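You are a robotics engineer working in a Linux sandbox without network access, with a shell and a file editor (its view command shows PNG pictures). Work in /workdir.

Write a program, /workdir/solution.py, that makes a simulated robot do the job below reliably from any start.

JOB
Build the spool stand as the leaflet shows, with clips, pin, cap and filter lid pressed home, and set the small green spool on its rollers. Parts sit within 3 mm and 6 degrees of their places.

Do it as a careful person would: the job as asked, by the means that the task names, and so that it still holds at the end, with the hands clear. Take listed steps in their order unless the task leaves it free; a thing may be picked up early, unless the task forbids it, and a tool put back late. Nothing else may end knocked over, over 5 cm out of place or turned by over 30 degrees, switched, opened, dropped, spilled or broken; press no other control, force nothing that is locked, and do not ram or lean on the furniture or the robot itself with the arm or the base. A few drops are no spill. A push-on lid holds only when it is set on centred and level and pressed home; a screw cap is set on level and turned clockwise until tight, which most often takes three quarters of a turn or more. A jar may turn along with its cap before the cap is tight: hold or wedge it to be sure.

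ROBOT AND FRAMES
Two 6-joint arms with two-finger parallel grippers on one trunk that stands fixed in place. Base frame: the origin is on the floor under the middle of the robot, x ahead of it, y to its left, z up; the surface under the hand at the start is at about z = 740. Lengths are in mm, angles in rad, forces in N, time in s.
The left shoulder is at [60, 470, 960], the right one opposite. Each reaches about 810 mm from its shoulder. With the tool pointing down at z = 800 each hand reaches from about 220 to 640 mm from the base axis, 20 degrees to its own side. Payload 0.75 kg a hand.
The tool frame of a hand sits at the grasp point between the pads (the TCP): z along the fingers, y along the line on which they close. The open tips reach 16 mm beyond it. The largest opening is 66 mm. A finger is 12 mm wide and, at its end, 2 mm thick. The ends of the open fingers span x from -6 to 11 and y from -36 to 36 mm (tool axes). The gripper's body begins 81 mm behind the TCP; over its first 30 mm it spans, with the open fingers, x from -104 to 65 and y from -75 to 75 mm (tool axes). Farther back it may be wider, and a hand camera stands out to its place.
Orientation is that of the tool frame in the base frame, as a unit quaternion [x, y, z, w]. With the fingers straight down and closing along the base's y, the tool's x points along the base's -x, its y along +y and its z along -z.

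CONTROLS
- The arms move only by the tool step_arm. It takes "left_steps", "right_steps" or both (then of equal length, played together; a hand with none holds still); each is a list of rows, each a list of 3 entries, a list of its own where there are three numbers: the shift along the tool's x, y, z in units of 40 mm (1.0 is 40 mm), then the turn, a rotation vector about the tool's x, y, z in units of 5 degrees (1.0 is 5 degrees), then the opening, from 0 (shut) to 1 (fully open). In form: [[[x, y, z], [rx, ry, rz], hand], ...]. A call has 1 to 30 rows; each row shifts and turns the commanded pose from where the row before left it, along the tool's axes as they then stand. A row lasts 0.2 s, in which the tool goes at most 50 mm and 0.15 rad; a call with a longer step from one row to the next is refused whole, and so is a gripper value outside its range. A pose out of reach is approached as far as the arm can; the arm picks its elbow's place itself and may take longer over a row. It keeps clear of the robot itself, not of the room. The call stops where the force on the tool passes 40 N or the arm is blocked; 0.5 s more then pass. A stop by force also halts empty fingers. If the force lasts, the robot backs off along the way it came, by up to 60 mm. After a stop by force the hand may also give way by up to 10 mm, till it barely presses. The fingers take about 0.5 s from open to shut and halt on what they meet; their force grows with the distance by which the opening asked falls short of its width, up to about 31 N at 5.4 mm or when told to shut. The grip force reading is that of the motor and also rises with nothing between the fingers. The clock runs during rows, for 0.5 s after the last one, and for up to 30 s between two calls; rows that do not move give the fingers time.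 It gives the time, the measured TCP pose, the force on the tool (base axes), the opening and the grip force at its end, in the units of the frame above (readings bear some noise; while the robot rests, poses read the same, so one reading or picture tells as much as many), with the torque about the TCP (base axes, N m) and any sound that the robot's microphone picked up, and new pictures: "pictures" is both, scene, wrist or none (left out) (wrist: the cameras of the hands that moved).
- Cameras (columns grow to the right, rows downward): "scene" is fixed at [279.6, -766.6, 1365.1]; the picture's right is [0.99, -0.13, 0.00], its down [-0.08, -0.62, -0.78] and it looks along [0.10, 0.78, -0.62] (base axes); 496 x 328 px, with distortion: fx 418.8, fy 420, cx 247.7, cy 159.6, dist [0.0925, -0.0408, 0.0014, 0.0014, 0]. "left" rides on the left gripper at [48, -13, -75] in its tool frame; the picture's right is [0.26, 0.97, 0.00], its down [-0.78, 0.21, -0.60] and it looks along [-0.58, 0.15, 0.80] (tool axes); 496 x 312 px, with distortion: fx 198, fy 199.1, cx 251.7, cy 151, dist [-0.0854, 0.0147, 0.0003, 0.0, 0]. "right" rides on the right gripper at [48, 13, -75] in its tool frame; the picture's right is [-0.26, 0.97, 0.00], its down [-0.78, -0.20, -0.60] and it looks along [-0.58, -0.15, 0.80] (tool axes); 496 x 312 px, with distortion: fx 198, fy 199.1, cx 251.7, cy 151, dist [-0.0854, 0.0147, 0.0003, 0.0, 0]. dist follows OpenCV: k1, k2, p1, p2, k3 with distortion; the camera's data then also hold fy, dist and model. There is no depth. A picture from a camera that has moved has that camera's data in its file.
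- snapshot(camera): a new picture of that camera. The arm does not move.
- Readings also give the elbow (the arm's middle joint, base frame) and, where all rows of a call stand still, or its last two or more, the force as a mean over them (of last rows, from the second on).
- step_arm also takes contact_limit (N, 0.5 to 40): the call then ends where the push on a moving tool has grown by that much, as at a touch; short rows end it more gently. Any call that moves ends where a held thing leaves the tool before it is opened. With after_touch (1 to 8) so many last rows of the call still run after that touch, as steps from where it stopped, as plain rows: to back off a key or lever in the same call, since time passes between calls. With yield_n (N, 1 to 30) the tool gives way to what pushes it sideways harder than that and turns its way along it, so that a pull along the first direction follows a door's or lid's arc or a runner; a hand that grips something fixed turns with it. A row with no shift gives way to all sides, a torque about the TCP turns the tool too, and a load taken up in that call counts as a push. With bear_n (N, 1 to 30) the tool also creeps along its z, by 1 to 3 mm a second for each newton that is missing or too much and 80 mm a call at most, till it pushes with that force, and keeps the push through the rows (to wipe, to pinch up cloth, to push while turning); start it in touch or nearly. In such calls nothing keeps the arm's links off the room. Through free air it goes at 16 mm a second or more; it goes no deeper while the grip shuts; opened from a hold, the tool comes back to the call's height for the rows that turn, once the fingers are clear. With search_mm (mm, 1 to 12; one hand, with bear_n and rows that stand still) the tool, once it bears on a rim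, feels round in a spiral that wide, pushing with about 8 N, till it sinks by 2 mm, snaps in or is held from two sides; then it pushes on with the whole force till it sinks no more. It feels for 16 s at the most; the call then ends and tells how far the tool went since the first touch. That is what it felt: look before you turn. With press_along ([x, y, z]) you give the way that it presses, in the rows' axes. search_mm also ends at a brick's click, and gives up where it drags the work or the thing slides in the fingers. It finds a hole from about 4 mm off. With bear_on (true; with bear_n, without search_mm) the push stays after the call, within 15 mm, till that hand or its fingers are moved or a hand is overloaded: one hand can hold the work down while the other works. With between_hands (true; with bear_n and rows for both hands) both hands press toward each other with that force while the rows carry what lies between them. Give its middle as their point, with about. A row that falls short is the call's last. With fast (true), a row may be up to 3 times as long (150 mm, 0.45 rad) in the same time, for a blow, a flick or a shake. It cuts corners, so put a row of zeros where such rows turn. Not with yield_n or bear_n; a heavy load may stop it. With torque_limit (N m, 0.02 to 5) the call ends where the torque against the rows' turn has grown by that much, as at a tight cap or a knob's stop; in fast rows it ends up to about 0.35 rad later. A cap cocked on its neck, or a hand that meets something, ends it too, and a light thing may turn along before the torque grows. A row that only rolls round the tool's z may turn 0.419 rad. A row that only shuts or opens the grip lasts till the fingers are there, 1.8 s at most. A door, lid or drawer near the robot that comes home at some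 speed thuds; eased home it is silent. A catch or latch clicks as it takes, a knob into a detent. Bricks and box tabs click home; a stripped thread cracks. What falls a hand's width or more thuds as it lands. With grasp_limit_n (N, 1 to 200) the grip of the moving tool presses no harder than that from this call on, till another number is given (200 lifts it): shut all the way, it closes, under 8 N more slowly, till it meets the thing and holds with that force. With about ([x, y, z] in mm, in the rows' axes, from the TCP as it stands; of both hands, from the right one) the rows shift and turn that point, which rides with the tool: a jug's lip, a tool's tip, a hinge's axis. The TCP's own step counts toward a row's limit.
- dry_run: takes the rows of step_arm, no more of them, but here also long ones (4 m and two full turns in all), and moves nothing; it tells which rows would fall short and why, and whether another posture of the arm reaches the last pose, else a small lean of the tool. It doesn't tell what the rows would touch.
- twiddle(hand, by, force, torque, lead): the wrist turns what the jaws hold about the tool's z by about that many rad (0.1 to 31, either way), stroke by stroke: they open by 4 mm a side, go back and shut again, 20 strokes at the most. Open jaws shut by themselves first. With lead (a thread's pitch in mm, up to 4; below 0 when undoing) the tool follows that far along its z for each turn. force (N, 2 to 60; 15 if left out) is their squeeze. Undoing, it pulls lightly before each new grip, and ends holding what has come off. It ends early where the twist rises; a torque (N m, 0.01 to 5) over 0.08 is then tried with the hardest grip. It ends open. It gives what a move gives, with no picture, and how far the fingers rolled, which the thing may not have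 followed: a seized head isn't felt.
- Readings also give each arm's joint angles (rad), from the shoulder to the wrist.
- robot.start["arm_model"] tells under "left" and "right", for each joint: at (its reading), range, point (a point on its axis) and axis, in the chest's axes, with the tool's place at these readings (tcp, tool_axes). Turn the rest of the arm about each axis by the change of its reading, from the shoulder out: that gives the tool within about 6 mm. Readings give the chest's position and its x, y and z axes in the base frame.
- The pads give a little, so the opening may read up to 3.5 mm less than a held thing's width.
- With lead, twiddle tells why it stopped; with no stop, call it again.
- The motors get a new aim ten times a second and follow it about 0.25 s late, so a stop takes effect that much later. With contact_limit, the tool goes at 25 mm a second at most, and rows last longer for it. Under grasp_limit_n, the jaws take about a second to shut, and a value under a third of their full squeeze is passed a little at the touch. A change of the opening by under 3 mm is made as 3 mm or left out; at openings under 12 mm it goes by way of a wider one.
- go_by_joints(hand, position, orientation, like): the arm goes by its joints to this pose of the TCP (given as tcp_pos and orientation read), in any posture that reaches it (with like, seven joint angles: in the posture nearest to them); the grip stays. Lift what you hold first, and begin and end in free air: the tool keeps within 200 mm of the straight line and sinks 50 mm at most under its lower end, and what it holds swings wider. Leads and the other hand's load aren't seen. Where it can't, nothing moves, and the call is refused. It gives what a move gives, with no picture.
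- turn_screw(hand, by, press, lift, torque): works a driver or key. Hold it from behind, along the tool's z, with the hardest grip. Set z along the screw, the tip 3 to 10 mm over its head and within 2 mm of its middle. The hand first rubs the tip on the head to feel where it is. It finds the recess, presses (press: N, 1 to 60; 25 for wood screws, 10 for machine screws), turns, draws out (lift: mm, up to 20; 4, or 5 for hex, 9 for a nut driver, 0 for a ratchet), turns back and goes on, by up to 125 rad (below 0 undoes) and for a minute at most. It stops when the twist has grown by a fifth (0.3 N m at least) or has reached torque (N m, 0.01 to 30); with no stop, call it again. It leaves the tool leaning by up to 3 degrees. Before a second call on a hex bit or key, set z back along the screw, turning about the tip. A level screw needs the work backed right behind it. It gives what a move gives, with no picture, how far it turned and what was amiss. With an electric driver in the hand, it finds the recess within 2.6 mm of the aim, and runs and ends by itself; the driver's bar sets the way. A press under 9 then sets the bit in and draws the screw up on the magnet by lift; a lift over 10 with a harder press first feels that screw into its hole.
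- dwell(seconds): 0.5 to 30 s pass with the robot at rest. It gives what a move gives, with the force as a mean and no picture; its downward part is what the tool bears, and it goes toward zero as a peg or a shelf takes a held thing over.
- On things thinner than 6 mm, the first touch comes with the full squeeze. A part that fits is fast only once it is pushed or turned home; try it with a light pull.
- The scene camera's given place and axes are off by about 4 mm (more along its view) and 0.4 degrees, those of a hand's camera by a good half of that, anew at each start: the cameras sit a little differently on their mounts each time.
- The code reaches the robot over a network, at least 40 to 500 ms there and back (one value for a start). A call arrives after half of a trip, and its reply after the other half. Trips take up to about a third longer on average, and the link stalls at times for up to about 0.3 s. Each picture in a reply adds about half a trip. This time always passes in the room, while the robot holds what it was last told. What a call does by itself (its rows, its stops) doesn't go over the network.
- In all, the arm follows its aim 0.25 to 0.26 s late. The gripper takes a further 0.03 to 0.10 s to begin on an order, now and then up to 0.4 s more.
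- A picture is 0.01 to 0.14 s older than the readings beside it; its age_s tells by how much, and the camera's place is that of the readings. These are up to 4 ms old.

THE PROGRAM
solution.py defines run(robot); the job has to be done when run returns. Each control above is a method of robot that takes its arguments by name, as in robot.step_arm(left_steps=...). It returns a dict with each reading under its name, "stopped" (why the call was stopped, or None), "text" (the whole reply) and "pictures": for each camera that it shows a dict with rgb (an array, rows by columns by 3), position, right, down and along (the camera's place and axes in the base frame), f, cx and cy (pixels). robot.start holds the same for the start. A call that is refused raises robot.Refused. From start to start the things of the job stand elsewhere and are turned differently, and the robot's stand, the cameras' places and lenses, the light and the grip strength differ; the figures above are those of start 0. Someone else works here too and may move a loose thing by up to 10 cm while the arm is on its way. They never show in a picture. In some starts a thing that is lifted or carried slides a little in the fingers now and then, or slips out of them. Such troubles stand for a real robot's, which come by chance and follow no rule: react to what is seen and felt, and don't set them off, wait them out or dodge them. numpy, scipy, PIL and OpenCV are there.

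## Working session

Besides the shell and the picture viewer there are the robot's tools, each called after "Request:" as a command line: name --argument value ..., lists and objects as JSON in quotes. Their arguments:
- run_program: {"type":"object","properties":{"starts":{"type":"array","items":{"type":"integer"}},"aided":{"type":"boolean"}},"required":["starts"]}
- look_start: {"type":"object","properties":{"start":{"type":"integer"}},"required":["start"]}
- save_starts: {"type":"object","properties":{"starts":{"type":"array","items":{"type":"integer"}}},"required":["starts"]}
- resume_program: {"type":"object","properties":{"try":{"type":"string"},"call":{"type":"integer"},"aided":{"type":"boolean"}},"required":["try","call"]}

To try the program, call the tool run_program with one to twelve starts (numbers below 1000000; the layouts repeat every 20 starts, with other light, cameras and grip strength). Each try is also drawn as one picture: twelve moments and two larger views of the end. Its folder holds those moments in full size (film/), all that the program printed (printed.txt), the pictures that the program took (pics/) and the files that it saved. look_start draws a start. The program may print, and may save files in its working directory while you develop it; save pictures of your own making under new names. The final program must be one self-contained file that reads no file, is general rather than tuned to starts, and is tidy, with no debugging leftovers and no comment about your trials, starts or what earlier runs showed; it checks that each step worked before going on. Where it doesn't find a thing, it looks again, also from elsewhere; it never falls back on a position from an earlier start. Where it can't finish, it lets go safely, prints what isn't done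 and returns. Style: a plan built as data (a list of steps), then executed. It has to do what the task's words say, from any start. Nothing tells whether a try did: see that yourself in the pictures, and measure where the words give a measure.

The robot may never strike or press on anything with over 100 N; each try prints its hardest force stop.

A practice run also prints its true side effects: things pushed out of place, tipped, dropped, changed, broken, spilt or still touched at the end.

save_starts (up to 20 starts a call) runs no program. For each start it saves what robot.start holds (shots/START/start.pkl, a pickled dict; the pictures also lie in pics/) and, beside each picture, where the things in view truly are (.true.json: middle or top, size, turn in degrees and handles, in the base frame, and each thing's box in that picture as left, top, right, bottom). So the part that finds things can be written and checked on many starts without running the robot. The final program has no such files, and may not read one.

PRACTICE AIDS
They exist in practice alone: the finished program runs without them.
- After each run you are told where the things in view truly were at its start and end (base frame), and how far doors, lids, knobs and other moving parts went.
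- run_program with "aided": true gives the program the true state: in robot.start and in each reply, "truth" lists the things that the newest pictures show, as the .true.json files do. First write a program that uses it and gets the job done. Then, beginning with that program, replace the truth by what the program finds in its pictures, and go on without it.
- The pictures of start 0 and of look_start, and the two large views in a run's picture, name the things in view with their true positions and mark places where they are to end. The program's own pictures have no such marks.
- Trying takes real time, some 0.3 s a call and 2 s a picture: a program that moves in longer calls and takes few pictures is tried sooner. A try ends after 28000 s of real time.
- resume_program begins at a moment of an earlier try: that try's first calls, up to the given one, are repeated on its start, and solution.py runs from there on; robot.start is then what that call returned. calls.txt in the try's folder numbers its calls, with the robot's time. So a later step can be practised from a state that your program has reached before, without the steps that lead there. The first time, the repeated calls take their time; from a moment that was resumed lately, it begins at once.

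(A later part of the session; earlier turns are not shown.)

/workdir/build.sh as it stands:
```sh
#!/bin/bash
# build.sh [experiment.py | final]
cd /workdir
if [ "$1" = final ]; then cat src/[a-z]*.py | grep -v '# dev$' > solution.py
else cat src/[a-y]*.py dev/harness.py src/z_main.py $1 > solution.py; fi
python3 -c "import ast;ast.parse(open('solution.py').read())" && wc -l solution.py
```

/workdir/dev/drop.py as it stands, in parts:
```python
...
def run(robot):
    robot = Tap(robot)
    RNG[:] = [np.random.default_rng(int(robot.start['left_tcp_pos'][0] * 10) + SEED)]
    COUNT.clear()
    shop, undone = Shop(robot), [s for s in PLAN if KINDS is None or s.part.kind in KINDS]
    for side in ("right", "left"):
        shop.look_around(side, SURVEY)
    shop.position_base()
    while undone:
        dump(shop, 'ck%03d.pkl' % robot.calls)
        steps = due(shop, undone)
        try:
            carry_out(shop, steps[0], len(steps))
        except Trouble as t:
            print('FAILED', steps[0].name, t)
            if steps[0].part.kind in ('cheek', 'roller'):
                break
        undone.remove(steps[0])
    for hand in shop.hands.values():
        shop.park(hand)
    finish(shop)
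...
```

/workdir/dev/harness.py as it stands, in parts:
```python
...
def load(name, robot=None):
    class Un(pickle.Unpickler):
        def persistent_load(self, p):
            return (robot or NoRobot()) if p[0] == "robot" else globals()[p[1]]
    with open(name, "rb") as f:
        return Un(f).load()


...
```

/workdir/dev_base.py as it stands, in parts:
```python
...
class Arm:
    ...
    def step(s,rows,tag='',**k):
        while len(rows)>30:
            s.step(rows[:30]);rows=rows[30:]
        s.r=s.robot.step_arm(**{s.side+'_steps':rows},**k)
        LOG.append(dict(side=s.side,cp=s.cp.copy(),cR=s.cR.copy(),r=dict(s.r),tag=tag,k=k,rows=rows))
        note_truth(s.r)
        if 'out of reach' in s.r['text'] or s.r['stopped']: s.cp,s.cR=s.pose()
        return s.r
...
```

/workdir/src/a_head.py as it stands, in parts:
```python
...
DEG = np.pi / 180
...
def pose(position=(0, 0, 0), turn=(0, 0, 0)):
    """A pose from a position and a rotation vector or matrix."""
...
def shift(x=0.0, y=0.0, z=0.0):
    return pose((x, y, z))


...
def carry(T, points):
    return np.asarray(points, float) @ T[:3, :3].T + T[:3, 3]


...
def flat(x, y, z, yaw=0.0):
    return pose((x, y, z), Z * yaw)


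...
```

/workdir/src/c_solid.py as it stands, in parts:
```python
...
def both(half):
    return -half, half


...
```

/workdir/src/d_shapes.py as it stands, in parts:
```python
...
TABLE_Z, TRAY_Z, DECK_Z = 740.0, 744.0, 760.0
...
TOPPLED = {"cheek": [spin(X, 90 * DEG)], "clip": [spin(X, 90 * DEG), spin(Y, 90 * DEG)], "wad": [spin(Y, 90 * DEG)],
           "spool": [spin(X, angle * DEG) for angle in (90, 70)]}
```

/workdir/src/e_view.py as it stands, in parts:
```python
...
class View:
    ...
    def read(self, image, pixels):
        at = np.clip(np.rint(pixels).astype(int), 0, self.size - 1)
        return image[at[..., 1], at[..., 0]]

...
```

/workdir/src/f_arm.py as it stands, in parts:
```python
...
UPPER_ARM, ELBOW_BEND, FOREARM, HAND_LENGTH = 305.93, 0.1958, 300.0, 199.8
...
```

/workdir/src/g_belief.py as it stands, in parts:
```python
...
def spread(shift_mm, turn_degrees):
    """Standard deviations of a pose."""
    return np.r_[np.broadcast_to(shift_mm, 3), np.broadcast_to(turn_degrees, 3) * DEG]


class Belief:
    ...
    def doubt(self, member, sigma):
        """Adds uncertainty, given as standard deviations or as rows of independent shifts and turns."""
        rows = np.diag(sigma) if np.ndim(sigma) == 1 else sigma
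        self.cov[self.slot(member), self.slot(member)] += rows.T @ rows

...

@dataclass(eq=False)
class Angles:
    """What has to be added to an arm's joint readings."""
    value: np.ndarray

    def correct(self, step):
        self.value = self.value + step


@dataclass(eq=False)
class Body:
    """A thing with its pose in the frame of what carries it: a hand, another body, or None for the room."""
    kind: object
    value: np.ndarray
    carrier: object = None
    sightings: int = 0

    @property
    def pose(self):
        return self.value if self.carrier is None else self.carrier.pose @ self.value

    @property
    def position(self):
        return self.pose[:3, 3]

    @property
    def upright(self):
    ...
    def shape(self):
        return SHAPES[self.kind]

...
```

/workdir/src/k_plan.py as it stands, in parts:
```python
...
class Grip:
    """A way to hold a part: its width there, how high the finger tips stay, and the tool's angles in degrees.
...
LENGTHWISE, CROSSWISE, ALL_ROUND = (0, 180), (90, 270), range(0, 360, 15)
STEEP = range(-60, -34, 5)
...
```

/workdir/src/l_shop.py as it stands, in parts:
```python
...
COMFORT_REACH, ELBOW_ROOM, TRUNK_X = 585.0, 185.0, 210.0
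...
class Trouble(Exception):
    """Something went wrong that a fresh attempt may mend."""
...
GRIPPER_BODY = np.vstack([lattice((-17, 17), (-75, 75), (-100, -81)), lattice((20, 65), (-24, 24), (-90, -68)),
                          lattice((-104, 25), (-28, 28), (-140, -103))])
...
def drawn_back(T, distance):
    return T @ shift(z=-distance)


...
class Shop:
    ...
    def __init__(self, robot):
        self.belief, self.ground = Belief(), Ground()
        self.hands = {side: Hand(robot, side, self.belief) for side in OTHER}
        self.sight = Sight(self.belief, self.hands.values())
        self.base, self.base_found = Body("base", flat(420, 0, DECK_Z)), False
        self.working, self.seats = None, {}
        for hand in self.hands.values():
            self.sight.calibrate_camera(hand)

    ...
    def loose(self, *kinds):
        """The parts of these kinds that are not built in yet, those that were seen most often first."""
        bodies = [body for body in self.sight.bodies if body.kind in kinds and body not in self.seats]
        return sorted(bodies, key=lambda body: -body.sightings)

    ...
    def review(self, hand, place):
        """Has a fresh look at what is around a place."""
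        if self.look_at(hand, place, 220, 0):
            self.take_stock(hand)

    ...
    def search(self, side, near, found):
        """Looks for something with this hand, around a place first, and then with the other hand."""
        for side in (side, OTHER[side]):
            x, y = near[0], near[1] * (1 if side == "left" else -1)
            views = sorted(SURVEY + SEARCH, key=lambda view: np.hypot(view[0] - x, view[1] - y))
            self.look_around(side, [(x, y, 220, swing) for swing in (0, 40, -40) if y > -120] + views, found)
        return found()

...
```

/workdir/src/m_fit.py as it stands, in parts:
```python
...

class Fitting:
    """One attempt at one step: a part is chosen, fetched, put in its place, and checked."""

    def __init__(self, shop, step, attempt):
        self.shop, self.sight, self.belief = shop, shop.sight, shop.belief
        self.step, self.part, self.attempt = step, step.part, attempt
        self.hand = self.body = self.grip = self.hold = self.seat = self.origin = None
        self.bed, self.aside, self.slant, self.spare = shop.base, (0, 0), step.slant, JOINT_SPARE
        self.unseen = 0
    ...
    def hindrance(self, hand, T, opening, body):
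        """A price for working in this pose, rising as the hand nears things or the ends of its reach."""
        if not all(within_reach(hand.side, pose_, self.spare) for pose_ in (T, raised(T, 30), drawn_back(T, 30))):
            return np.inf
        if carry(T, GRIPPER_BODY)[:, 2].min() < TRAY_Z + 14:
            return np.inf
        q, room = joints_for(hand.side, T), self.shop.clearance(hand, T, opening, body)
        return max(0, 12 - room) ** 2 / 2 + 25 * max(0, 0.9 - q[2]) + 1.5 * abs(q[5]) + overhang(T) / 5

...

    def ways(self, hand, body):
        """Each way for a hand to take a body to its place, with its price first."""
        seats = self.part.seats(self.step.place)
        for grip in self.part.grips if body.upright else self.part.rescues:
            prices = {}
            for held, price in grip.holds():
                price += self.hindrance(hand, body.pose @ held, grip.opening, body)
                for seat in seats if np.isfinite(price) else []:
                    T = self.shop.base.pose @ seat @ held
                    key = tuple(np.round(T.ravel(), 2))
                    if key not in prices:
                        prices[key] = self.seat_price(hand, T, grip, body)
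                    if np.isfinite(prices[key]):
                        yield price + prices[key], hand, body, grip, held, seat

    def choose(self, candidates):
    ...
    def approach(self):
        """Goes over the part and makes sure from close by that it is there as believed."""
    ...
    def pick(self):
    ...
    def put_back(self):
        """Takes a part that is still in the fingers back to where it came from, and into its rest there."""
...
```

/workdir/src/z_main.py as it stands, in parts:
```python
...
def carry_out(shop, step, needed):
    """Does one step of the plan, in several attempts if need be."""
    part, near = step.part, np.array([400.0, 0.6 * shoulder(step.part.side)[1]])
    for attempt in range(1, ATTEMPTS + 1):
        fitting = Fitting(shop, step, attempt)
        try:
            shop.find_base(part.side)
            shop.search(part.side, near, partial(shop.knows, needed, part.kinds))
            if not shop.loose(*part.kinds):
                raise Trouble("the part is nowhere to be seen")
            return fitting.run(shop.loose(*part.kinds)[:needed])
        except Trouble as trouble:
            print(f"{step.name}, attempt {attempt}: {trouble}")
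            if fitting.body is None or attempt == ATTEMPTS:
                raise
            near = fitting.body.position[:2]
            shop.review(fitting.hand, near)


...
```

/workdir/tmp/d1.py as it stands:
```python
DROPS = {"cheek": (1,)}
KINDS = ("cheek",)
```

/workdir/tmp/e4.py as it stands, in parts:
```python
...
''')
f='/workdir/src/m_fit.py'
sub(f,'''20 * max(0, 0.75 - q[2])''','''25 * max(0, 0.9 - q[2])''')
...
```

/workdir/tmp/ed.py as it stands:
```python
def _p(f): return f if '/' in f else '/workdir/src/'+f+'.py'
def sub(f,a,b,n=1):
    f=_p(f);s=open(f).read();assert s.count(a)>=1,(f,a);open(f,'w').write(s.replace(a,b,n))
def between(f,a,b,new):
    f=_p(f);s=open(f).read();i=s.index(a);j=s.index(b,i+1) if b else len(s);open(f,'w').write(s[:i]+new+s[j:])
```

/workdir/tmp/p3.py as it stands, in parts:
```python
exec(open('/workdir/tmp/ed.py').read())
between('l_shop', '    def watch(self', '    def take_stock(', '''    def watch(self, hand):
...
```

```bash
cd /workdir && for s in 400 402 405 408; do echo "## $s"; grep -v '^\s*$' runs/040_start$s/printed.txt | awk '/DROP/{f=1} f' | grep -vE 'seat |load |found (clip|pot|lid|wad|cap|pul|hold)' | cut -c1-150 | head -42; done
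```

```text
## 400
 38 DROP row 2 of 14
 42 forget cheek [367.  -16.3 794.1]
cheek in its slot, attempt 1: the part is not in the fingers
 54 found cheek [328.9 354.9 754.7] 0.92 0.94
 55 == cheek in its slot left price 9 lean 5/5
 56 hover True 0.86 [-0.7 -0.1 -0.8 | -0.0 0.8 -0.1]
 56 fallen cheek [427.7 406.3 772.2] tilt 2 true [428.0, 400.0, 770.0] 0
 57 around True 0.89 [0.6 -0.2 1.8 | 0.1 -1.0 -0.1]
 62 shut 6.6 25.8 True 0.92 [-0.0 -0.5 0.1 | -0.3 -0.0 -0.3]
 66 try 14.8 [3.5 -1.2 13.5 | -1.8 -4.3 0.2] [-1.4  4.6  3.4] 
 68 try 9.3 [0.4 0.4 8.5 | -2.1 -4.9 0.2] [-1.2  3.9  2.8] 
 69 try 2.5 [0.0 -0.2 0.8 | 0.2 -0.0 0.0] [-8.7 14.3  4.4] 
 72 left True 0.85 [-0.1 0.9 -0.8 | 1.1 0.1 -0.1] 
 72 == cheek in its slot left price 47 lean 37/55*
 73 hover True 0.76 [-4.2 2.7 -6.4 | 2.1 -3.5 0.2]
 73 fallen cheek [301.4 358.7 745.6] tilt 96 true [304.0, 355.0, 744.0] 90
 74 around True 0.78 [17.9 11.2 -56.2 | 4.4 -2.2 -0.2]
 79 shut 0.0 20.7 True 0.75 [18.7 11.1 -58.4 | 4.3 -2.5 -0.1]
 82 forget cheek [327.6 361.3 748.2]
cheek in its slot, attempt 1: the part is not in the fingers
 86 found cheek [274.4 360.8 752.5] 0.82 0.64
 87 == cheek in its slot left price 42 lean 40/45*
 88 found cheek [330.4 360.  744.4] 0.81 0.73
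 88 hover True 0.00 [56.1 -0.9 -7.6 | 11.1 -0.9 -179.2]
cheek in its slot, attempt 2: the part is not as it was
 89 == cheek in its slot left price 47 lean 37/55*
 90 hover True 0.84 [-2.6 -1.8 -4.0 | -0.9 2.0 -2.3]
 90 fallen cheek [301.4 359.1 743.8] tilt 90 true [304.0, 355.0, 744.0] 90
 91 around True 0.90 [22.8 4.4 -44.7 | -0.4 -3.6 1.6]
 96 shut 0.0 20.4 True 0.88 [24.8 3.3 -43.2 | -1.0 -4.1 2.2]
 99 forget cheek [327.2 362.  743.3]
cheek in its slot, attempt 3: the part is not in the fingers
102 found cheek [274.7 354.7 752.8] 0.97 0.57
103 == cheek in its slot left price 44 lean 35/50*
104 hover True 0.52 [2.3 0.8 -8.2 | 0.9 -5.0 0.5]
104 fallen cheek [303.  359.2 747.5] tilt 80 true [304.0, 355.0, 744.0] 90
105 around False 0.00 [-3.1 -3.1 -1.0 | 0.1 -0.3 -0.5]
108 shut 0.0 19.8 True 0.52 [-2.7 -3.7 -1.6 | -0.2 0.6 -0.4]
111 forget cheek [277.1 354.8 742.4]
cheek in its slot, attempt 4: the part is not in the fingers
116 found cheek [328.8 360.9 748.1] 0.86 0.92
117 == cheek in its slot left price 47 lean 40/55*
## 402
 36 DROP row 6 of 14
 40 forget cheek [288.7 -15.  793.2]
cheek in its slot, attempt 1: the part is not in the fingers
 43 forget roller [331.7 269.2 756.2]
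 43 found cheek [294.5 240.3 754.7] 0.97 0.96
 45 found roller [333.3 271.6 758. ] 0.88 0.89
 45 == cheek in its slot left price 2 lean 1/0
 46 hover True 0.97 [-0.0 0.3 -1.0 | -0.3 0.2 0.3]
 46 fallen cheek [295.4 241.5 778.6] tilt 1 true [284.0, 245.0, 778.0] 0
 47 around True 0.95 [2.3 -0.1 -0.8 | -0.2 -0.2 -0.3]
 49 shut 6.5 33.7 True 0.96 [1.0 -0.4 -0.0 | -0.2 0.4 0.3]
 53 try 14.8 [0.6 -0.1 10.7 | -1.0 -4.9 -0.2] [-1.3  4.3  2.5] 
 55 try 9.3 [0.5 0.1 7.6 | -1.5 -5.2 -0.0] [1.1 3.7 3. ] 
 56 try 2.5 [-0.5 -0.4 -0.2 | 0.1 -0.5 0.1] [-5.9 16.   4. ] 
 59 left True 0.89 [-0.1 -0.0 -1.4 | 0.1 -0.2 0.0] 
 59 == cheek in its slot left price 8 lean 10/10
 60 hover True 0.88 [1.0 -0.7 0.1 | -0.0 -0.4 -0.1]
 60 fallen cheek [361.3 416.8 769.9] tilt 1 true [350.0, 421.0, 770.0] 0
 61 around True 0.92 [1.1 -1.5 1.3 | -0.2 -0.6 -0.7]
 64 shut 6.8 33.0 True 0.93 [0.2 -0.2 0.7 | -0.1 1.0 -0.3]
 68 try 14.8 [-3.5 -1.5 16.5 | 1.2 4.5 -0.3] [ 0.7 -2.3  7.9] 
 69 try 14.8 [-4.4 -1.3 15.6 | 1.2 4.6 -0.1] [-0.3 -2.   7.9] 
 72 try 14.8 [2.3 -0.3 12.5 | -1.6 -4.7 -0.0] [-1.8  4.4  3.3] 
 74 try 9.3 [-0.4 0.5 9.1 | -1.8 -5.0 0.2] [ 1.5 -0.6  4.5] 
 75 try 2.5 [-0.5 0.5 0.9 | 0.1 0.3 0.3] [-8.4 13.9  5.4] 
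 78 left True 0.80 [0.4 1.0 -1.0 | 1.0 -1.0 -0.1] 
.
## 405
 39 DROP row 6 of 17
 43 forget cheek [319.8 -25.2 796. ]
cheek in its slot, attempt 1: the part is not in the fingers
 55 found cheek [350.8 296.2 745.8] 0.82 0.93
 56 == cheek in its slot left price 8 lean 0/0
 57 hover True 0.84 [1.3 -1.0 -1.0 | 0.1 -1.2 -0.3]
 57 fallen cheek [382.4 521.5 769. ] tilt 1 true [371.0, 524.0, 770.0] 0
 58 around True 0.87 [0.4 -1.1 1.9 | -0.4 -0.3 -0.1]
 62 shut 6.3 33.2 True 0.94 [-0.2 -0.0 0.4 | 0.2 -1.3 -0.2]
 66 try 14.8 [-4.8 0.4 11.3 | 0.2 5.1 -0.2] [ 0.8 -3.   2.4] 
 68 try 9.3 [-1.7 -0.3 6.2 | 0.5 5.4 -0.1] [-10.1  14.9   2.6] 
 69 try 2.5 [-1.5 -0.3 -0.7 | -0.3 0.3 0.1] [  7.7 -15.4   0.8] 
 72 left True 0.83 [0.1 0.1 -1.6 | 0.1 -0.5 0.1] 
 72 == cheek in its slot left price 44 lean 25/50*
 73 hover True 0.94 [-0.0 0.8 -1.3 | 1.7 0.5 0.2]
 73 fallen cheek [350.4 322.4 750.7] tilt 73 true [341.0, 324.0, 751.0] 73
 74 around True 0.94 [-2.1 -5.4 -3.7 | -1.9 1.0 -2.6]
 76 shut 6.0 32.8 True 0.91 [0.6 0.1 0.4 | -0.4 0.4 -0.2]
 80 try 14.8 [-0.7 -0.4 13.7 | 0.0 4.7 0.2] [-4.   4.4  3.8] 
 82 try 9.3 [-0.8 -1.1 6.6 | 0.1 5.1 -0.4] [-9.1  9.5  6.6] 
 83 try 2.5 [0.2 -2.3 1.8 | -0.6 0.1 -0.2] [-0.8  5.8  9. ] 
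 86 left True 0.96 [-0.4 0.7 0.3 | 0.6 -0.1 -0.0] 
.
## 408
 54 DROP row 3 of 12
 58 forget cheek [374.3  -2.  792.6]
cheek in its slot, attempt 1: the part is not in the fingers
 61 found cheek [325.1 310.3 741.8] 0.83 0.93
 64 == cheek in its slot left price 8 lean 11/10
 65 hover True 0.96 [-0.2 0.0 -1.0 | -0.4 0.5 -0.0]
 65 fallen cheek [424.6 346.3 770.1] tilt 2 true [420.0, 346.0, 770.0] 0
 66 around True 0.86 [-0.3 -0.9 0.7 | -0.4 0.2 -0.1]
 69 shut 6.5 22.7 True 0.87 [0.5 -0.4 -0.1 | 0.7 -0.3 -0.1]
 73 try 14.8 [2.6 -1.8 12.8 | -3.5 -3.5 0.1] [ 0.5 -3.3  4.2] 
 75 try 9.3 [1.0 -0.6 9.1 | -4.1 -3.9 -0.1] [ 0.7 -2.1  3.9] 
 76 try 2.5 [0.8 -0.5 -0.7 | -0.0 -0.2 0.1] [-8.3 13.   2.4] 
 79 left True 0.91 [-0.1 0.0 -0.8 | -0.2 0.3 0.1] 
 79 == cheek in its slot left price 42 lean 43/45*
 80 hover True 0.92 [-0.7 -0.5 -0.1 | -0.5 -0.8 -0.3]
 80 fallen cheek [298.2 301.4 744.2] tilt 89 true [296.0, 302.0, 744.0] 90
 81 around True 0.91 [30.8 8.4 -64.2 | -0.2 -0.7 -1.0]
 86 shut 0.0 17.9 True 0.90 [31.5 9.7 -67.6 | 0.4 -0.9 -0.7]
 89 forget cheek [323.5 307.3 743.6]
cheek in its slot, attempt 1: the part is not in the fingers
 92 found cheek [322.  307.6 758.2] 1.00 0.91
 93 == cheek in its slot left price 39 lean 51/40*
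 94 hover True 0.77 [3.0 -1.3 -10.6 | -0.6 -6.8 0.2]
 94 fallen cheek [299.7 300.4 745.7] tilt 98 true [296.0, 302.0, 744.0] 90
 95 around True 0.69 [25.3 11.2 -47.7 | 0.5 -27.1 14.3]
100 shut 0.0 17.8 True 0.72 [22.7 14.3 -50.7 | 1.3 -25.7 13.4]
103 forget cheek [324.7 306.1 749. ]
cheek in its slot, attempt 2: the part is not in the fingers
106 found cheek [322.6 307.8 757. ] 1.00 0.92
107 == cheek in its slot left price 39 lean 52/40*
108 hover True 0.73 [2.6 -1.8 -10.2 | -1.7 -6.3 -0.6]
108 fallen cheek [299.3 300.2 745.9] tilt 97 true [296.0, 302.0, 744.0] 90
109 around True 0.69 [22.4 11.6 -47.0 | 0.0 -27.6 14.4]
114 shut 0.0 18.0 True 0.71 [21.4 13.6 -48.6 | 0.5 -27.3 14.0]
117 forget cheek [324.5 306.  749.1]
cheek in its slot, attempt 3: the part is not in the fingers
120 found cheek [322.2 307.5 758. ] 1.00 0.92
121 == cheek in its slot left price 42 lean 49/45*
122 hover True 0.73 [2.8 -1.5 -11.0 | -1.6 -4.2 -0.5]
122 fallen cheek [299.1 300.3 745.7] tilt 97 true [296.0, 302.0, 744.0] 90
123 around True 0.70 [22.8 14.0 -50.5 | 0.2 -18.8 10.6]
128 shut 0.0 17.5 True 0.71 [22.4 18.6 -55.4 | 1.5 -17.4 10.2]
```

```bash
cd /workdir && cat > tmp/calls.py <<'E'
import pickle,numpy as np,sys,glob
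np.set_printoptions(suppress=True,precision=1,linewidth=200)
d=glob.glob(f'/workdir/runs/{sys.argv[1]}/')[0]
R=pickle.load(open(d+'replies.pkl','rb'))
for c,name,k,r in R[1:]:
    if int(sys.argv[2])<=c<=int(sys.argv[3]):
        s='left' if 'left_steps' in k or k.get('hand')=='left' else 'right'
        rows=k.get(s+'_steps') or []
        t=' / '.join(l for l in r['text'].split('\n') if not l.startswith(('left_','right_','chest','time_s')) and 'picture' not in l and 'stops so far' not in l and 'joints allow' not in l)
        print(c,name[:4],s[0],len(rows),np.array(r[s+'_tcp_pos']),r[s+'_opening'],np.array(r[s+'_contact_force']),np.round(r[s+'_joint angles'],2).tolist(),t[:230])
E
python3 tmp/calls.py 040_start400 73 76; python3 tmp/calls.py 040_start408 80 83; python3 - <<'E'
import cv2,numpy as np
fs=['runs/040_start400/v0073_cheek_hover.jpg','runs/040_start400/v0074_cheek_around.jpg','runs/040_start408/v0080_cheek_hover.jpg','runs/040_start408/v0094_cheek_hover.jpg']
ims=[cv2.resize(cv2.imread(f),None,fx=.6,fy=.6) for f in fs]
cv2.imwrite('/workdir/tmp/m.png',np.vstack([np.hstack(ims[:2]),np.hstack(ims[2:4])]))
E
```

```text
73 step l 13 [263.9 299.1 812.5] 13.5 [ 2.8 -2.8 -2.5] [1.12, 0.09, 0.0, 2.7, -1.54, 0.58, 2.65] 
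74 step l 6 [264.2 299.1 813.4] 13.5 [1.2 1.6 4.1] [1.12, 0.09, 0.0, 2.7, -1.54, 0.59, 2.66] left hand out of reach, approached as far as the arm can: row 1 (row 1: the arm would meet the robot's body; short by 17.0 mm and 0.052 rad)
75 step l 5 [264.2 299.  813. ] 13.5 [1.4 1.6 4.2] [1.12, 0.1, 0.0, 2.7, -1.55, 0.59, 2.66] left hand out of reach, approached as far as the arm can: row 1 (row 1: the arm would meet the robot's body; short by 12.0 mm and 0.017 rad)
76 step l 5 [264.5 298.8 812.6] 13.5 [-0.3  1.5  4.2] [1.13, 0.1, 0.0, 2.7, -1.55, 0.59, 2.67] left hand out of reach, approached as far as the arm can: row 1 (row 1: the arm would meet the robot's body; short by 12.0 mm and 0.017 rad)
80 step l 13 [255.9 224.4 827.4] 12.6 [ 0.3 -1.3  4. ] [1.37, 0.26, 0.0, 2.4, -1.19, 0.88, 2.47] left hand out of reach, approached as far as the arm can: row 12 (row 12: the arm would meet the robot's body; short by 26.0 mm and 0.017 rad)
81 step l 7 [255.9 224.6 827.2] 12.6 [ 1.3 -1.1  3.7] [1.37, 0.26, 0.0, 2.41, -1.19, 0.88, 2.47] left hand out of reach, approached as far as the arm can: row 1 (row 1: the arm would meet the robot's body; short by 10.0 mm and 0.017 rad)
82 step l 6 [255.8 224.8 827.1] 12.6 [ 1.6 -0.6  3.6] [1.37, 0.26, 0.0, 2.41, -1.2, 0.88, 2.47] left hand out of reach, approached as far as the arm can: row 1 (row 1: the arm would meet the robot's body; short by 14.0 mm and 0.017 rad)
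83 step l 6 [255.7 224.9 827. ] 12.6 [ 0.1 -1.5  3.8] [1.37, 0.26, 0.0, 2.41, -1.2, 0.88, 2.47] left hand out of reach, approached as far as the arm can: row 1 (row 1: the arm would meet the robot's body; short by 13.0 mm and 0.017 rad)
```

View /workdir/tmp/m.png

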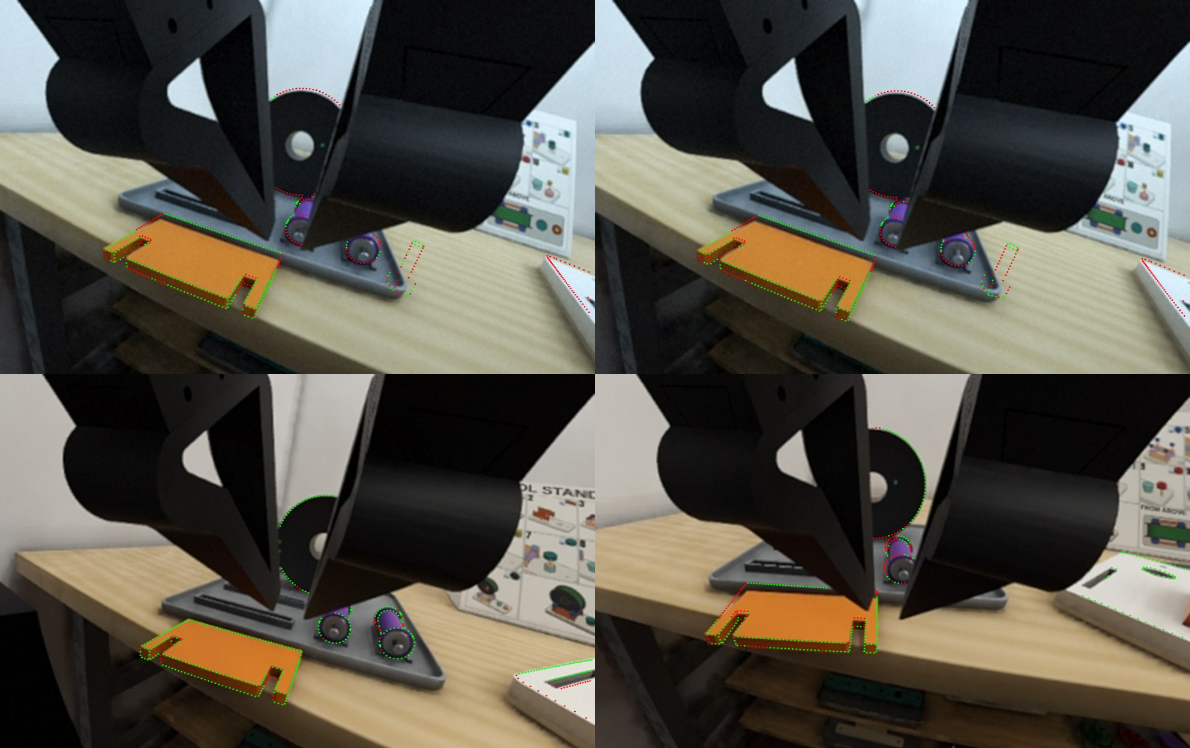

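```bash
cd /workdir && python3 - <<'E'
exec(open('tmp/ed.py').read())
between('k_plan','@dataclass\nclass Part','    @property\n    def kinds','''@dataclass
class Part:
    """A kind of part: the side on which it is laid out, its grips, and how it may be rolled in its seat.

    Once toppled, it is put in with one of the steep grips; the flat ones serve to lay it out for that.
    """
    kind: str
    side: str
    grips: list
    steep_grips: list = ()
    flat_grips: list = ()
    rolls: tuple = (0,)
    stored_as: str = None

''')
between('k_plan','STEEP = ','POT = ','''STEEP, FLAT = range(-55, -24, 5), (-100, -90, -80, 80, 90, 100)
CHEEK = Part("cheek", "left", [Grip(7.6, 33, LENGTHWISE, (0, -12, 12))],
             [Grip(7.1, 41, CROSSWISE, both(46), leans=STEEP, room=6)],
             [Grip(52, 0, CROSSWISE, (-26,), leans=FLAT, rolls=(90,), deeper=2, room=14),
              Grip(7.1, 42, CROSSWISE, both(46), price=10, leans=FLAT, deeper=2, room=6)])
ROLLER = Part("roller", "left", [Grip(22, -6, CROSSWISE)], rolls=range(-30, 31, 5))
CLIP = Part("clip", "right", [Grip(14, 13.5, LENGTHWISE), Grip(17.6, 17, CROSSWISE, price=12)],
            [Grip(14, 16.5, LENGTHWISE, leans=STEEP, deeper=3), Grip(17.6, 18.5, CROSSWISE, leans=STEEP, deeper=2)],
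            [Grip(14, 17, LENGTHWISE, leans=FLAT, deeper=4), Grip(17.6, 17, CROSSWISE, leans=FLAT, deeper=3)])
''')
sub('m_fit','''        if carry(T, GRIPPER_BODY)[:, 2].min() < TRAY_Z + 14:
            return np.inf
''','''        if carry(T, GRIPPER_BODY)[:, 2].min() < TRAY_Z + 14 or drawn_back(T, HAND_LENGTH)[0, 3] < TRUNK_X - 40:
            return np.inf
''')
between('m_fit','    def ways(self','            prices = {}','''    def grips(self, body):
        return self.part.grips if body.upright else self.part.steep_grips

    def seats(self, hand, body):
        return self.part.seats(self.step.place)

    def ways(self, hand, body):
        """Each way for a hand to take a body to its place, with its price first."""
        seats = self.seats(hand, body)
        for grip in self.grips(body):
''')
s=open('src/m_fit.py').read().rstrip('\n')+'''


class LayingOut(Fitting):
    """A toppled part is laid on the base, turned so that a steeply leaning hand has room to take it from there."""

    def run(self, candidates):
        self.choose(candidates)
        self.approach()
        try:
            self.pick()
            self.origin = self.body.kind, self.shop.base.pose @ self.seat
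        finally:
            self.put_back()
        self.shop.laid_out = self.body
        self.belief.doubt(self.body, spread((3, 3, 0.5), (1, 1, 3)))
        self.shop.review(self.hand, self.body.position[:2])

    def grips(self, body):
        return self.part.flat_grips

    def seats(self, hand, body):
        def price(seat):
            lying = Body(body.kind, self.shop.base.pose @ seat)
            return min((way[0] for taker in self.shop.hands.values() for way in onward.ways(taker, lying)), default=np.inf)

        onward, level = Fitting(self.shop, self.step, self.attempt), pose(turn=np.rint(level_turn(body.pose)))
        middle = shift(*-body.shape.middle)
        height = -carry(level @ middle, body.shape.corners)[:, 2].min()
        return sorted((flat(BERTH_X, y, height, yaw * DEG) @ level @ middle for y in both(BERTH_Y) for yaw in range(0, 360, 45)), key=price)[:1]


'''
open('src/m_fit.py','w').write(s)
E
grep -n "def put_back" -A18 src/m_fit.py | head -5
```

```text
346:    def put_back(self):
347-        """Takes a part that is still in the fingers back to where it came from, and into its rest there."""
348-        hand, body, (kind, place) = self.hand, self.body, self.origin
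349-        if body.carrier is hand and self.grip.fills(hand):
350-            self.step = Step("part back in its rest", self.part, (0, 0, 0), max(self.step.mouth, 13), within=2)
```

```bash
cd /workdir && python3 - <<'E'
exec(open('tmp/ed.py').read())
between('m_fit','        onward, level = Fitting','','''        onward = Fitting(self.shop, self.step, self.attempt)
        level = max(TOPPLED[body.kind], key=lambda attitude: attitude[2] @ body.pose[2]) @ shift(*-body.shape.middle)
        height = -carry(level, body.shape.corners)[:, 2].min()
        return [min((flat(*berth, height, yaw * DEG) @ level for berth in BERTHS for yaw in range(0, 360, 45)), key=price)]


''')
sub('m_fit','attitude[2] @ body.pose[2])','attitude[2, :3] @ body.pose[2, :3])')
sub('m_fit','''class Fitting:''','''BERTHS = [(80, y) for y in both(24)]


class Fitting:''')
s=open('src/m_fit.py').read().replace('(0, 0)]\n\n\nBERTHS','(0, 0)]\nBERTHS');open('src/m_fit.py','w').write(s)
sub('l_shop','self.working, self.seats = None, {}','self.working, self.laid_out, self.seats = None, None, {}')
sub('l_shop','[(x, y, 220, swing) for swing in (0, 40, -40) if y > -120]','[(x, y, 220, swing) for swing in (40, -40, 0) if y > -120]')
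between('z_main','            if not shop.loose(*part.kinds):','        except Trouble','''            candidates = shop.loose(*part.kinds)[:needed]
            if not candidates:
                raise Trouble("the part is nowhere to be seen")
            ready = [body for body in candidates if body.upright or not part.flat_grips or body is shop.laid_out]
            if not ready:
                fitting = LayingOut(shop, step, attempt)
                fitting.run(candidates)
                fitting, ready = Fitting(shop, step, attempt), [shop.laid_out]
            return fitting.run(ready)
''')
E
./build.sh "dev/drop.py tmp/d1.py"
```

```text
2372 solution.py
```

Request:
run_program --starts '[400,401,408,409]' --aided true

```text
start 400: the program ran to its end; ended at 271 s after 101 calls; force stops 0; side effects: none; picture: runs/041_start400/film.png
truly, at the start (base frame, mm): spool stand base middle [432.0, 56.0, 750.0], turned 91.0 degrees; side cheek middle [369.0, 394.0, 770.0], turned -84.0 degrees; spool roller middle [399.0, 308.0, 758.0], turned -84.0 degrees; side cheek middle [429.0, 400.0, 770.0], turned -84.0 degrees; spool roller middle [405.0, 253.0, 758.0], turned -84.0 degrees; filter pot middle [434.0, -185.0, 761.0], turned -75.0 degrees; filter wad middle [452.0, -253.0, 759.0], turned -75.0 degrees; guide pulley middle [524.0, -234.0, 751.0], turned -75.0 degrees; small green spool middle [519.0, 357.0, 814.0], turned -84.0 degrees; axle clip middle [360.0, -199.0, 756.0], turned -75.0 degrees; axle clip middle [374.0, -252.0, 756.0], turned -75.0 degrees; axle clip middle [388.0, -305.0, 756.0], turned -75.0 degrees; axle clip middle [402.0, -358.0, 756.0], turned -75.0 degrees; filter lid middle [471.0, -325.0, 752.0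], turned -75.0 degrees; pulley pin middle [507.0, -166.0, 764.0], turned -75.0 degrees; pin cap middle [543.0, -306.0, 751.0], turned -75.0 degrees
truly, at the end (base frame, mm): spool stand base middle [419.0, -16.0, 750.0], turned -24.0 degrees; side cheek middle [362.0, -28.0, 772.0], turned -24.0 degrees; spool roller middle [399.0, 308.0, 758.0], turned -84.0 degrees; side cheek middle [389.0, 35.0, 772.0], turned 156.0 degrees; spool roller middle [405.0, 253.0, 758.0], turned -84.0 degrees; filter pot middle [434.0, -185.0, 761.0], turned -75.0 degrees; filter wad middle [452.0, -253.0, 759.0], turned -75.0 degrees; guide pulley middle [524.0, -234.0, 751.0], turned -75.0 degrees; small green spool middle [519.0, 357.0, 814.0], turned -84.0 degrees; axle clip middle [360.0, -199.0, 756.0], turned -75.0 degrees; axle clip middle [374.0, -252.0, 756.0], turned -75.0 degrees; axle clip middle [388.0, -305.0, 756.0], turned -75.0 degrees; axle clip middle [402.0, -358.0, 756.0], turned -75.0 degrees; filter lid middle [471.0, -325.0, 752.0], turned -75.0 degrees; pin cap middle [543.0, -306.0, 751.0], turned -75.0 degrees; spool stand parts tray middle [459.0, 349.0, 746.0], turned -84.0 degrees

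start 401: the program ran to its end; ended at 210 s after 87 calls; force stops 0; side effects: none; picture: runs/041_start401/film.png
truly, at the start (base frame, mm): spool stand base middle [476.0, 100.0, 750.0], turned -74.0 degrees; side cheek middle [331.0, 474.0, 770.0], turned -85.0 degrees; spool roller middle [359.0, 387.0, 758.0], turned -85.0 degrees; side cheek middle [391.0, 479.0, 770.0], turned -85.0 degrees; spool roller middle [364.0, 332.0, 758.0], turned -85.0 degrees; filter pot middle [389.0, -148.0, 761.0], turned -75.0 degrees; filter wad middle [407.0, -215.0, 759.0], turned -75.0 degrees; guide pulley middle [480.0, -195.0, 751.0], turned -75.0 degrees; small green spool middle [481.0, 434.0, 814.0], turned -85.0 degrees; axle clip middle [315.0, -163.0, 756.0], turned -75.0 degrees; axle clip middle [330.0, -216.0, 756.0], turned -75.0 degrees; axle clip middle [344.0, -269.0, 756.0], turned -75.0 degrees; axle clip middle [359.0, -322.0, 756.0], turned -75.0 degrees; filter lid middle [427.0, -287.0, 752.0], turned -75.0 degrees; pulley pin middle [461.0, -128.0, 764.0], turned -75.0 degrees; pin cap middle [500.0, -267.0, 751.0], turned -75.0 degrees
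truly, at the end (base frame, mm): spool stand base middle [381.0, 24.0, 750.0], turned -31.0 degrees; side cheek middle [358.0, 78.0, 772.0], turned 149.0 degrees; spool roller middle [359.0, 387.0, 758.0], turned -85.0 degrees; side cheek middle [322.0, 20.0, 772.0], turned 149.0 degrees; spool roller middle [364.0, 332.0, 758.0], turned -85.0 degrees; filter pot middle [389.0, -148.0, 761.0], turned -75.0 degrees; filter wad middle [407.0, -215.0, 759.0], turned -75.0 degrees; guide pulley middle [480.0, -196.0, 751.0], turned -75.0 degrees; small green spool middle [481.0, 434.0, 814.0], turned -85.0 degrees; axle clip middle [315.0, -163.0, 756.0], turned -75.0 degrees; axle clip middle [330.0, -216.0, 756.0], turned -75.0 degrees; axle clip middle [344.0, -269.0, 756.0], turned -75.0 degrees; axle clip middle [359.0, -322.0, 756.0], turned -75.0 degrees; filter lid middle [427.0, -288.0, 752.0], turned -75.0 degrees; pulley pin middle [461.0, -128.0, 764.0], turned -75.0 degrees; pin cap middle [500.0, -268.0, 751.0], turned -75.0 degrees

start 408: the program ran to its end; ended at 228 s after 81 calls; force stops 0; side effects: none; picture: runs/041_start408/film.png
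truly, at the start (base frame, mm): spool stand base middle [447.0, 13.0, 750.0], turned 153.0 degrees; side cheek middle [361.0, 335.0, 770.0], turned -80.0 degrees; spool roller middle [396.0, 251.0, 758.0], turned -80.0 degrees; side cheek middle [420.0, 346.0, 770.0], turned -80.0 degrees; spool roller middle [406.0, 197.0, 758.0], turned -80.0 degrees; filter pot middle [433.0, -193.0, 761.0], turned -82.0 degrees; filter wad middle [442.0, -263.0, 759.0], turned -82.0 degrees; guide pulley middle [517.0, -253.0, 751.0], turned -82.0 degrees; small green spool middle [513.0, 309.0, 814.0], turned -80.0 degrees; axle clip middle [358.0, -198.0, 756.0], turned -82.0 degrees; axle clip middle [365.0, -253.0, 756.0], turned -82.0 degrees; axle clip middle [373.0, -307.0, 756.0], turned -82.0 degrees; axle clip middle [380.0, -362.0, 756.0], turned -82.0 degrees; filter lid middle [452.0, -337.0, 752.0], turned -82.0 degrees; pulley pin middle [507.0, -183.0, 764.0], turned -82.0 degrees; pin cap middle [527.0, -327.0, 751.0], turned -82.0 degrees
truly, at the end (base frame, mm): spool stand base middle [422.0, -14.0, 750.0], turned -46.0 degrees; side cheek middle [300.0, 293.0, 744.0], turned -79.0 degrees; spool roller middle [396.0, 249.0, 758.0], turned -80.0 degrees; side cheek middle [365.0, -4.0, 772.0], turned -46.0 degrees; spool roller middle [406.0, 197.0, 758.0], turned -80.0 degrees; filter pot middle [433.0, -193.0, 761.0], turned -82.0 degrees; filter wad middle [442.0, -263.0, 759.0], turned -82.0 degrees; guide pulley middle [517.0, -253.0, 751.0], turned -82.0 degrees; small green spool middle [513.0, 309.0, 814.0], turned -80.0 degrees; axle clip middle [358.0, -198.0, 756.0], turned -82.0 degrees; axle clip middle [365.0, -253.0, 756.0], turned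 -82.0 degrees; axle clip middle [373.0, -307.0, 756.0], turned -82.0 degrees; axle clip middle [380.0, -362.0, 756.0], turned -82.0 degrees; filter lid middle [452.0, -337.0, 752.0], turned -82.0 degrees; pulley pin middle [507.0, -183.0, 764.0], turned -82.0 degrees; pin cap middle [527.0, -327.0, 751.0], turned -82.0 degrees

start 409: the program ran to its end; ended at 245 s after 96 calls; force stops 0; side effects: none; picture: runs/041_start409/film.png
truly, at the start (base frame, mm): spool stand base middle [422.0, 25.0, 750.0], turned 23.0 degrees; side cheek middle [312.0, 371.0, 770.0], turned -88.0 degrees; spool roller middle [334.0, 282.0, 758.0], turned -88.0 degrees; side cheek middle [372.0, 372.0, 770.0], turned -88.0 degrees; spool roller middle [336.0, 227.0, 758.0], turned -88.0 degrees; filter pot middle [395.0, -166.0, 761.0], turned -92.0 degrees; filter wad middle [393.0, -236.0, 759.0], turned -92.0 degrees; guide pulley middle [468.0, -239.0, 751.0], turned -92.0 degrees; small green spool middle [458.0, 321.0, 814.0], turned -88.0 degrees; axle clip middle [320.0, -159.0, 756.0], turned -92.0 degrees; axle clip middle [318.0, -214.0, 756.0], turned -92.0 degrees; axle clip middle [317.0, -269.0, 756.0], turned -92.0 degrees; axle clip middle [315.0, -324.0, 756.0], turned -92.0 degrees; filter lid middle [390.0, -311.0, 752.0], turned -92.0 degrees; pulley pin middle [470.0, -169.0, 764.0], turned -92.0 degrees; pin cap middle [465.0, -314.0, 751.0], turned -92.0 degrees
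truly, at the end (base frame, mm): spool stand base middle [378.0, -16.0, 750.0], turned -22.0 degrees; side cheek middle [347.0, 33.0, 772.0], turned 158.0 degrees; spool roller middle [334.0, 283.0, 758.0], turned -88.0 degrees; side cheek middle [322.0, -31.0, 772.0], turned -22.0 degrees; spool roller middle [336.0, 228.0, 758.0], turned -88.0 degrees; filter pot middle [395.0, -166.0, 761.0], turned -92.0 degrees; filter wad middle [393.0, -236.0, 759.0], turned -92.0 degrees; small green spool middle [458.0, 322.0, 814.0], turned -88.0 degrees; axle clip middle [320.0, -159.0, 756.0], turned -92.0 degrees; axle clip middle [318.0, -214.0, 756.0], turned -92.0 degrees; axle clip middle [317.0, -269.0, 756.0], turned -92.0 degrees; axle clip middle [315.0, -324.0, 756.0], turned -92.0 degrees; filter lid middle [390.0, -311.0, 752.0], turned -92.0 degrees; pulley pin middle [470.0, -169.0, 764.0], turned -92.0 degrees; pin cap middle [465.0, -314.0, 751.0], turned -92.0 degrees; spool stand parts tray middle [398.0, 318.0, 746.0], turned -88.0 degrees
```

```bash
cd /workdir && cat > tmp/fl.sh <<'E'
#!/bin/bash
# fl.sh run [pattern]: log from the first drop on, condensed
for d in /workdir/runs/$1*/; do echo "## $(basename $d)"; grep -v '^\s*$' $d/printed.txt | awk '/DROP/{f=1} f' | grep -E "${2:-DROP|==|attempt|FAILED|fallen|found|shut|left |Traceback|Error}" | cut -c1-${3:-120}; done
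E
chmod +x tmp/fl.sh; tmp/fl.sh 041
```

```text
## 041_start400
 39 DROP row 2 of 14
cheek in its slot, attempt 1: the part is not in the fingers
 57 found cheek [367.7 390.4 740.4] 0.79 0.79
 60 == cheek in its slot left price 5 lean 4/5
 61 fallen cheek [367.2 385.4 776.8] tilt 1 true [368.0, 380.0, 778.0] 0
 64 shut 6.6 25.4 True 0.93 [0.8 0.1 -0.1 | -0.1 1.1 -0.0]
 74 left True 0.81 [0.1 0.1 -1.0 | -0.0 0.1 -0.1] 
 74 == cheek in its slot left price 6 lean 5/5
 75 found cheek [428.9 375.8 742.7] 0.75 0.84
cheek in its slot, attempt 1: the part is not as it was
 76 == cheek in its slot left price 23 lean 30/30
cheek in its slot, attempt 2: the part is not as it was
 78 == cheek in its slot left price 18 lean 17/20
cheek in its slot, attempt 3: the part is not as it was
 80 == cheek in its slot left price 11 lean 5/5
 81 fallen cheek [426.2 405.5 768.9] tilt 2 true [429.0, 400.0, 770.0] 0
 84 shut 6.5 25.8 True 0.95 [-0.3 -1.7 -1.2 | 0.9 -1.4 -0.2]
 99 left True 0.89 [-0.2 0.8 -0.4 | 0.8 -0.7 0.0] 
## 041_start401
 35 DROP row 9 of 15
cheek in its slot, attempt 1: the part is not in the fingers
 40 found cheek [330.9 167.  745.2] 0.97 0.96
 41 == cheek in its slot left price 8 lean 10/10
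 42 fallen cheek [406.3 474.7 767.8] tilt 1 true [391.0, 479.0, 770.0] 0
 45 shut 6.5 26.7 True 0.96 [-0.3 1.0 0.2 | -0.0 -0.1 0.3]
 55 left True 0.86 [-0.6 0.4 -1.3 | 0.4 0.4 0.0] 
 55 == cheek in its slot left price 95 lean 2/0*
 56 fallen cheek [352.8 182.3 744.5] tilt 89 true [347.0, 188.0, 744.0] 90
 59 shut 6.2 27.0 True 0.83 [0.3 0.3 -0.4 | -0.4 0.3 -0.0]
 71 == cheek in its slot left price 36 lean 55/35*
 72 fallen cheek [463.9   1.  763.2] tilt 90 true [461.0, 7.0, 764.0] 90
 75 shut 6.2 26.7 True 0.87 [1.6 -0.1 0.1 | -0.1 0.4 -0.3]
 85 left True 0.95 [0.1 0.4 -0.4 | 0.5 0.3 0.1] 
## 041_start408
 53 DROP row 3 of 12
cheek in its slot, attempt 1: the part is not in the fingers
 59 found cheek [331.2 282.8 754.6] 0.88 0.98
 63 == cheek in its slot left price 8 lean 11/10
 64 fallen cheek [425.  346.5 770.3] tilt 2 true [420.0, 346.0, 770.0] 0
 68 shut 6.5 23.2 True 0.91 [0.2 1.0 0.1 | 0.4 0.6 0.1]
 79 left True 0.95 [-0.3 0.2 -0.4 | 0.2 0.4 0.1] 
cheek in its slot, attempt 1: no hand reaches both the part and its place
FAILED cheek in its slot no hand reaches both the part and its place
## 041_start409
 40 DROP row 6 of 14
cheek in its slot, attempt 1: the part is not in the fingers
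 45 found cheek [339.4 153.1 743.4] 0.94 0.94
 46 == cheek in its slot left price 10 lean 5/5
 47 fallen cheek [376.5 372.  770.1] tilt 1 true [372.0, 372.0, 770.0] 0
 51 shut 6.4 33.1 True 0.92 [0.5 -0.1 -0.8 | -0.3 0.7 -0.0]
 61 left True 0.82 [0.3 -0.4 -1.1 | -0.2 -0.0 -0.0] 
 61 == cheek in its slot left price 102 lean 9/10*
 62 fallen cheek [358.3 136.1 744.9] tilt 90 true [355.0, 138.0, 744.0] 90
 65 shut 6.2 33.0 True 0.83 [0.5 -0.1 0.3 | -0.5 -0.1 -0.1]
 78 == cheek in its slot left price 36 lean 54/35*
 79 fallen cheek [463.9 -23.8 763.9] tilt 90 true [461.0, -22.0, 764.0] 90
 84 shut 6.2 33.2 True 0.90 [0.4 -0.4 -1.3 | 0.3 0.1 -0.1]
 94 left True 0.97 [0.4 0.1 -0.6 | 0.3 -0.5 0.3] 
```

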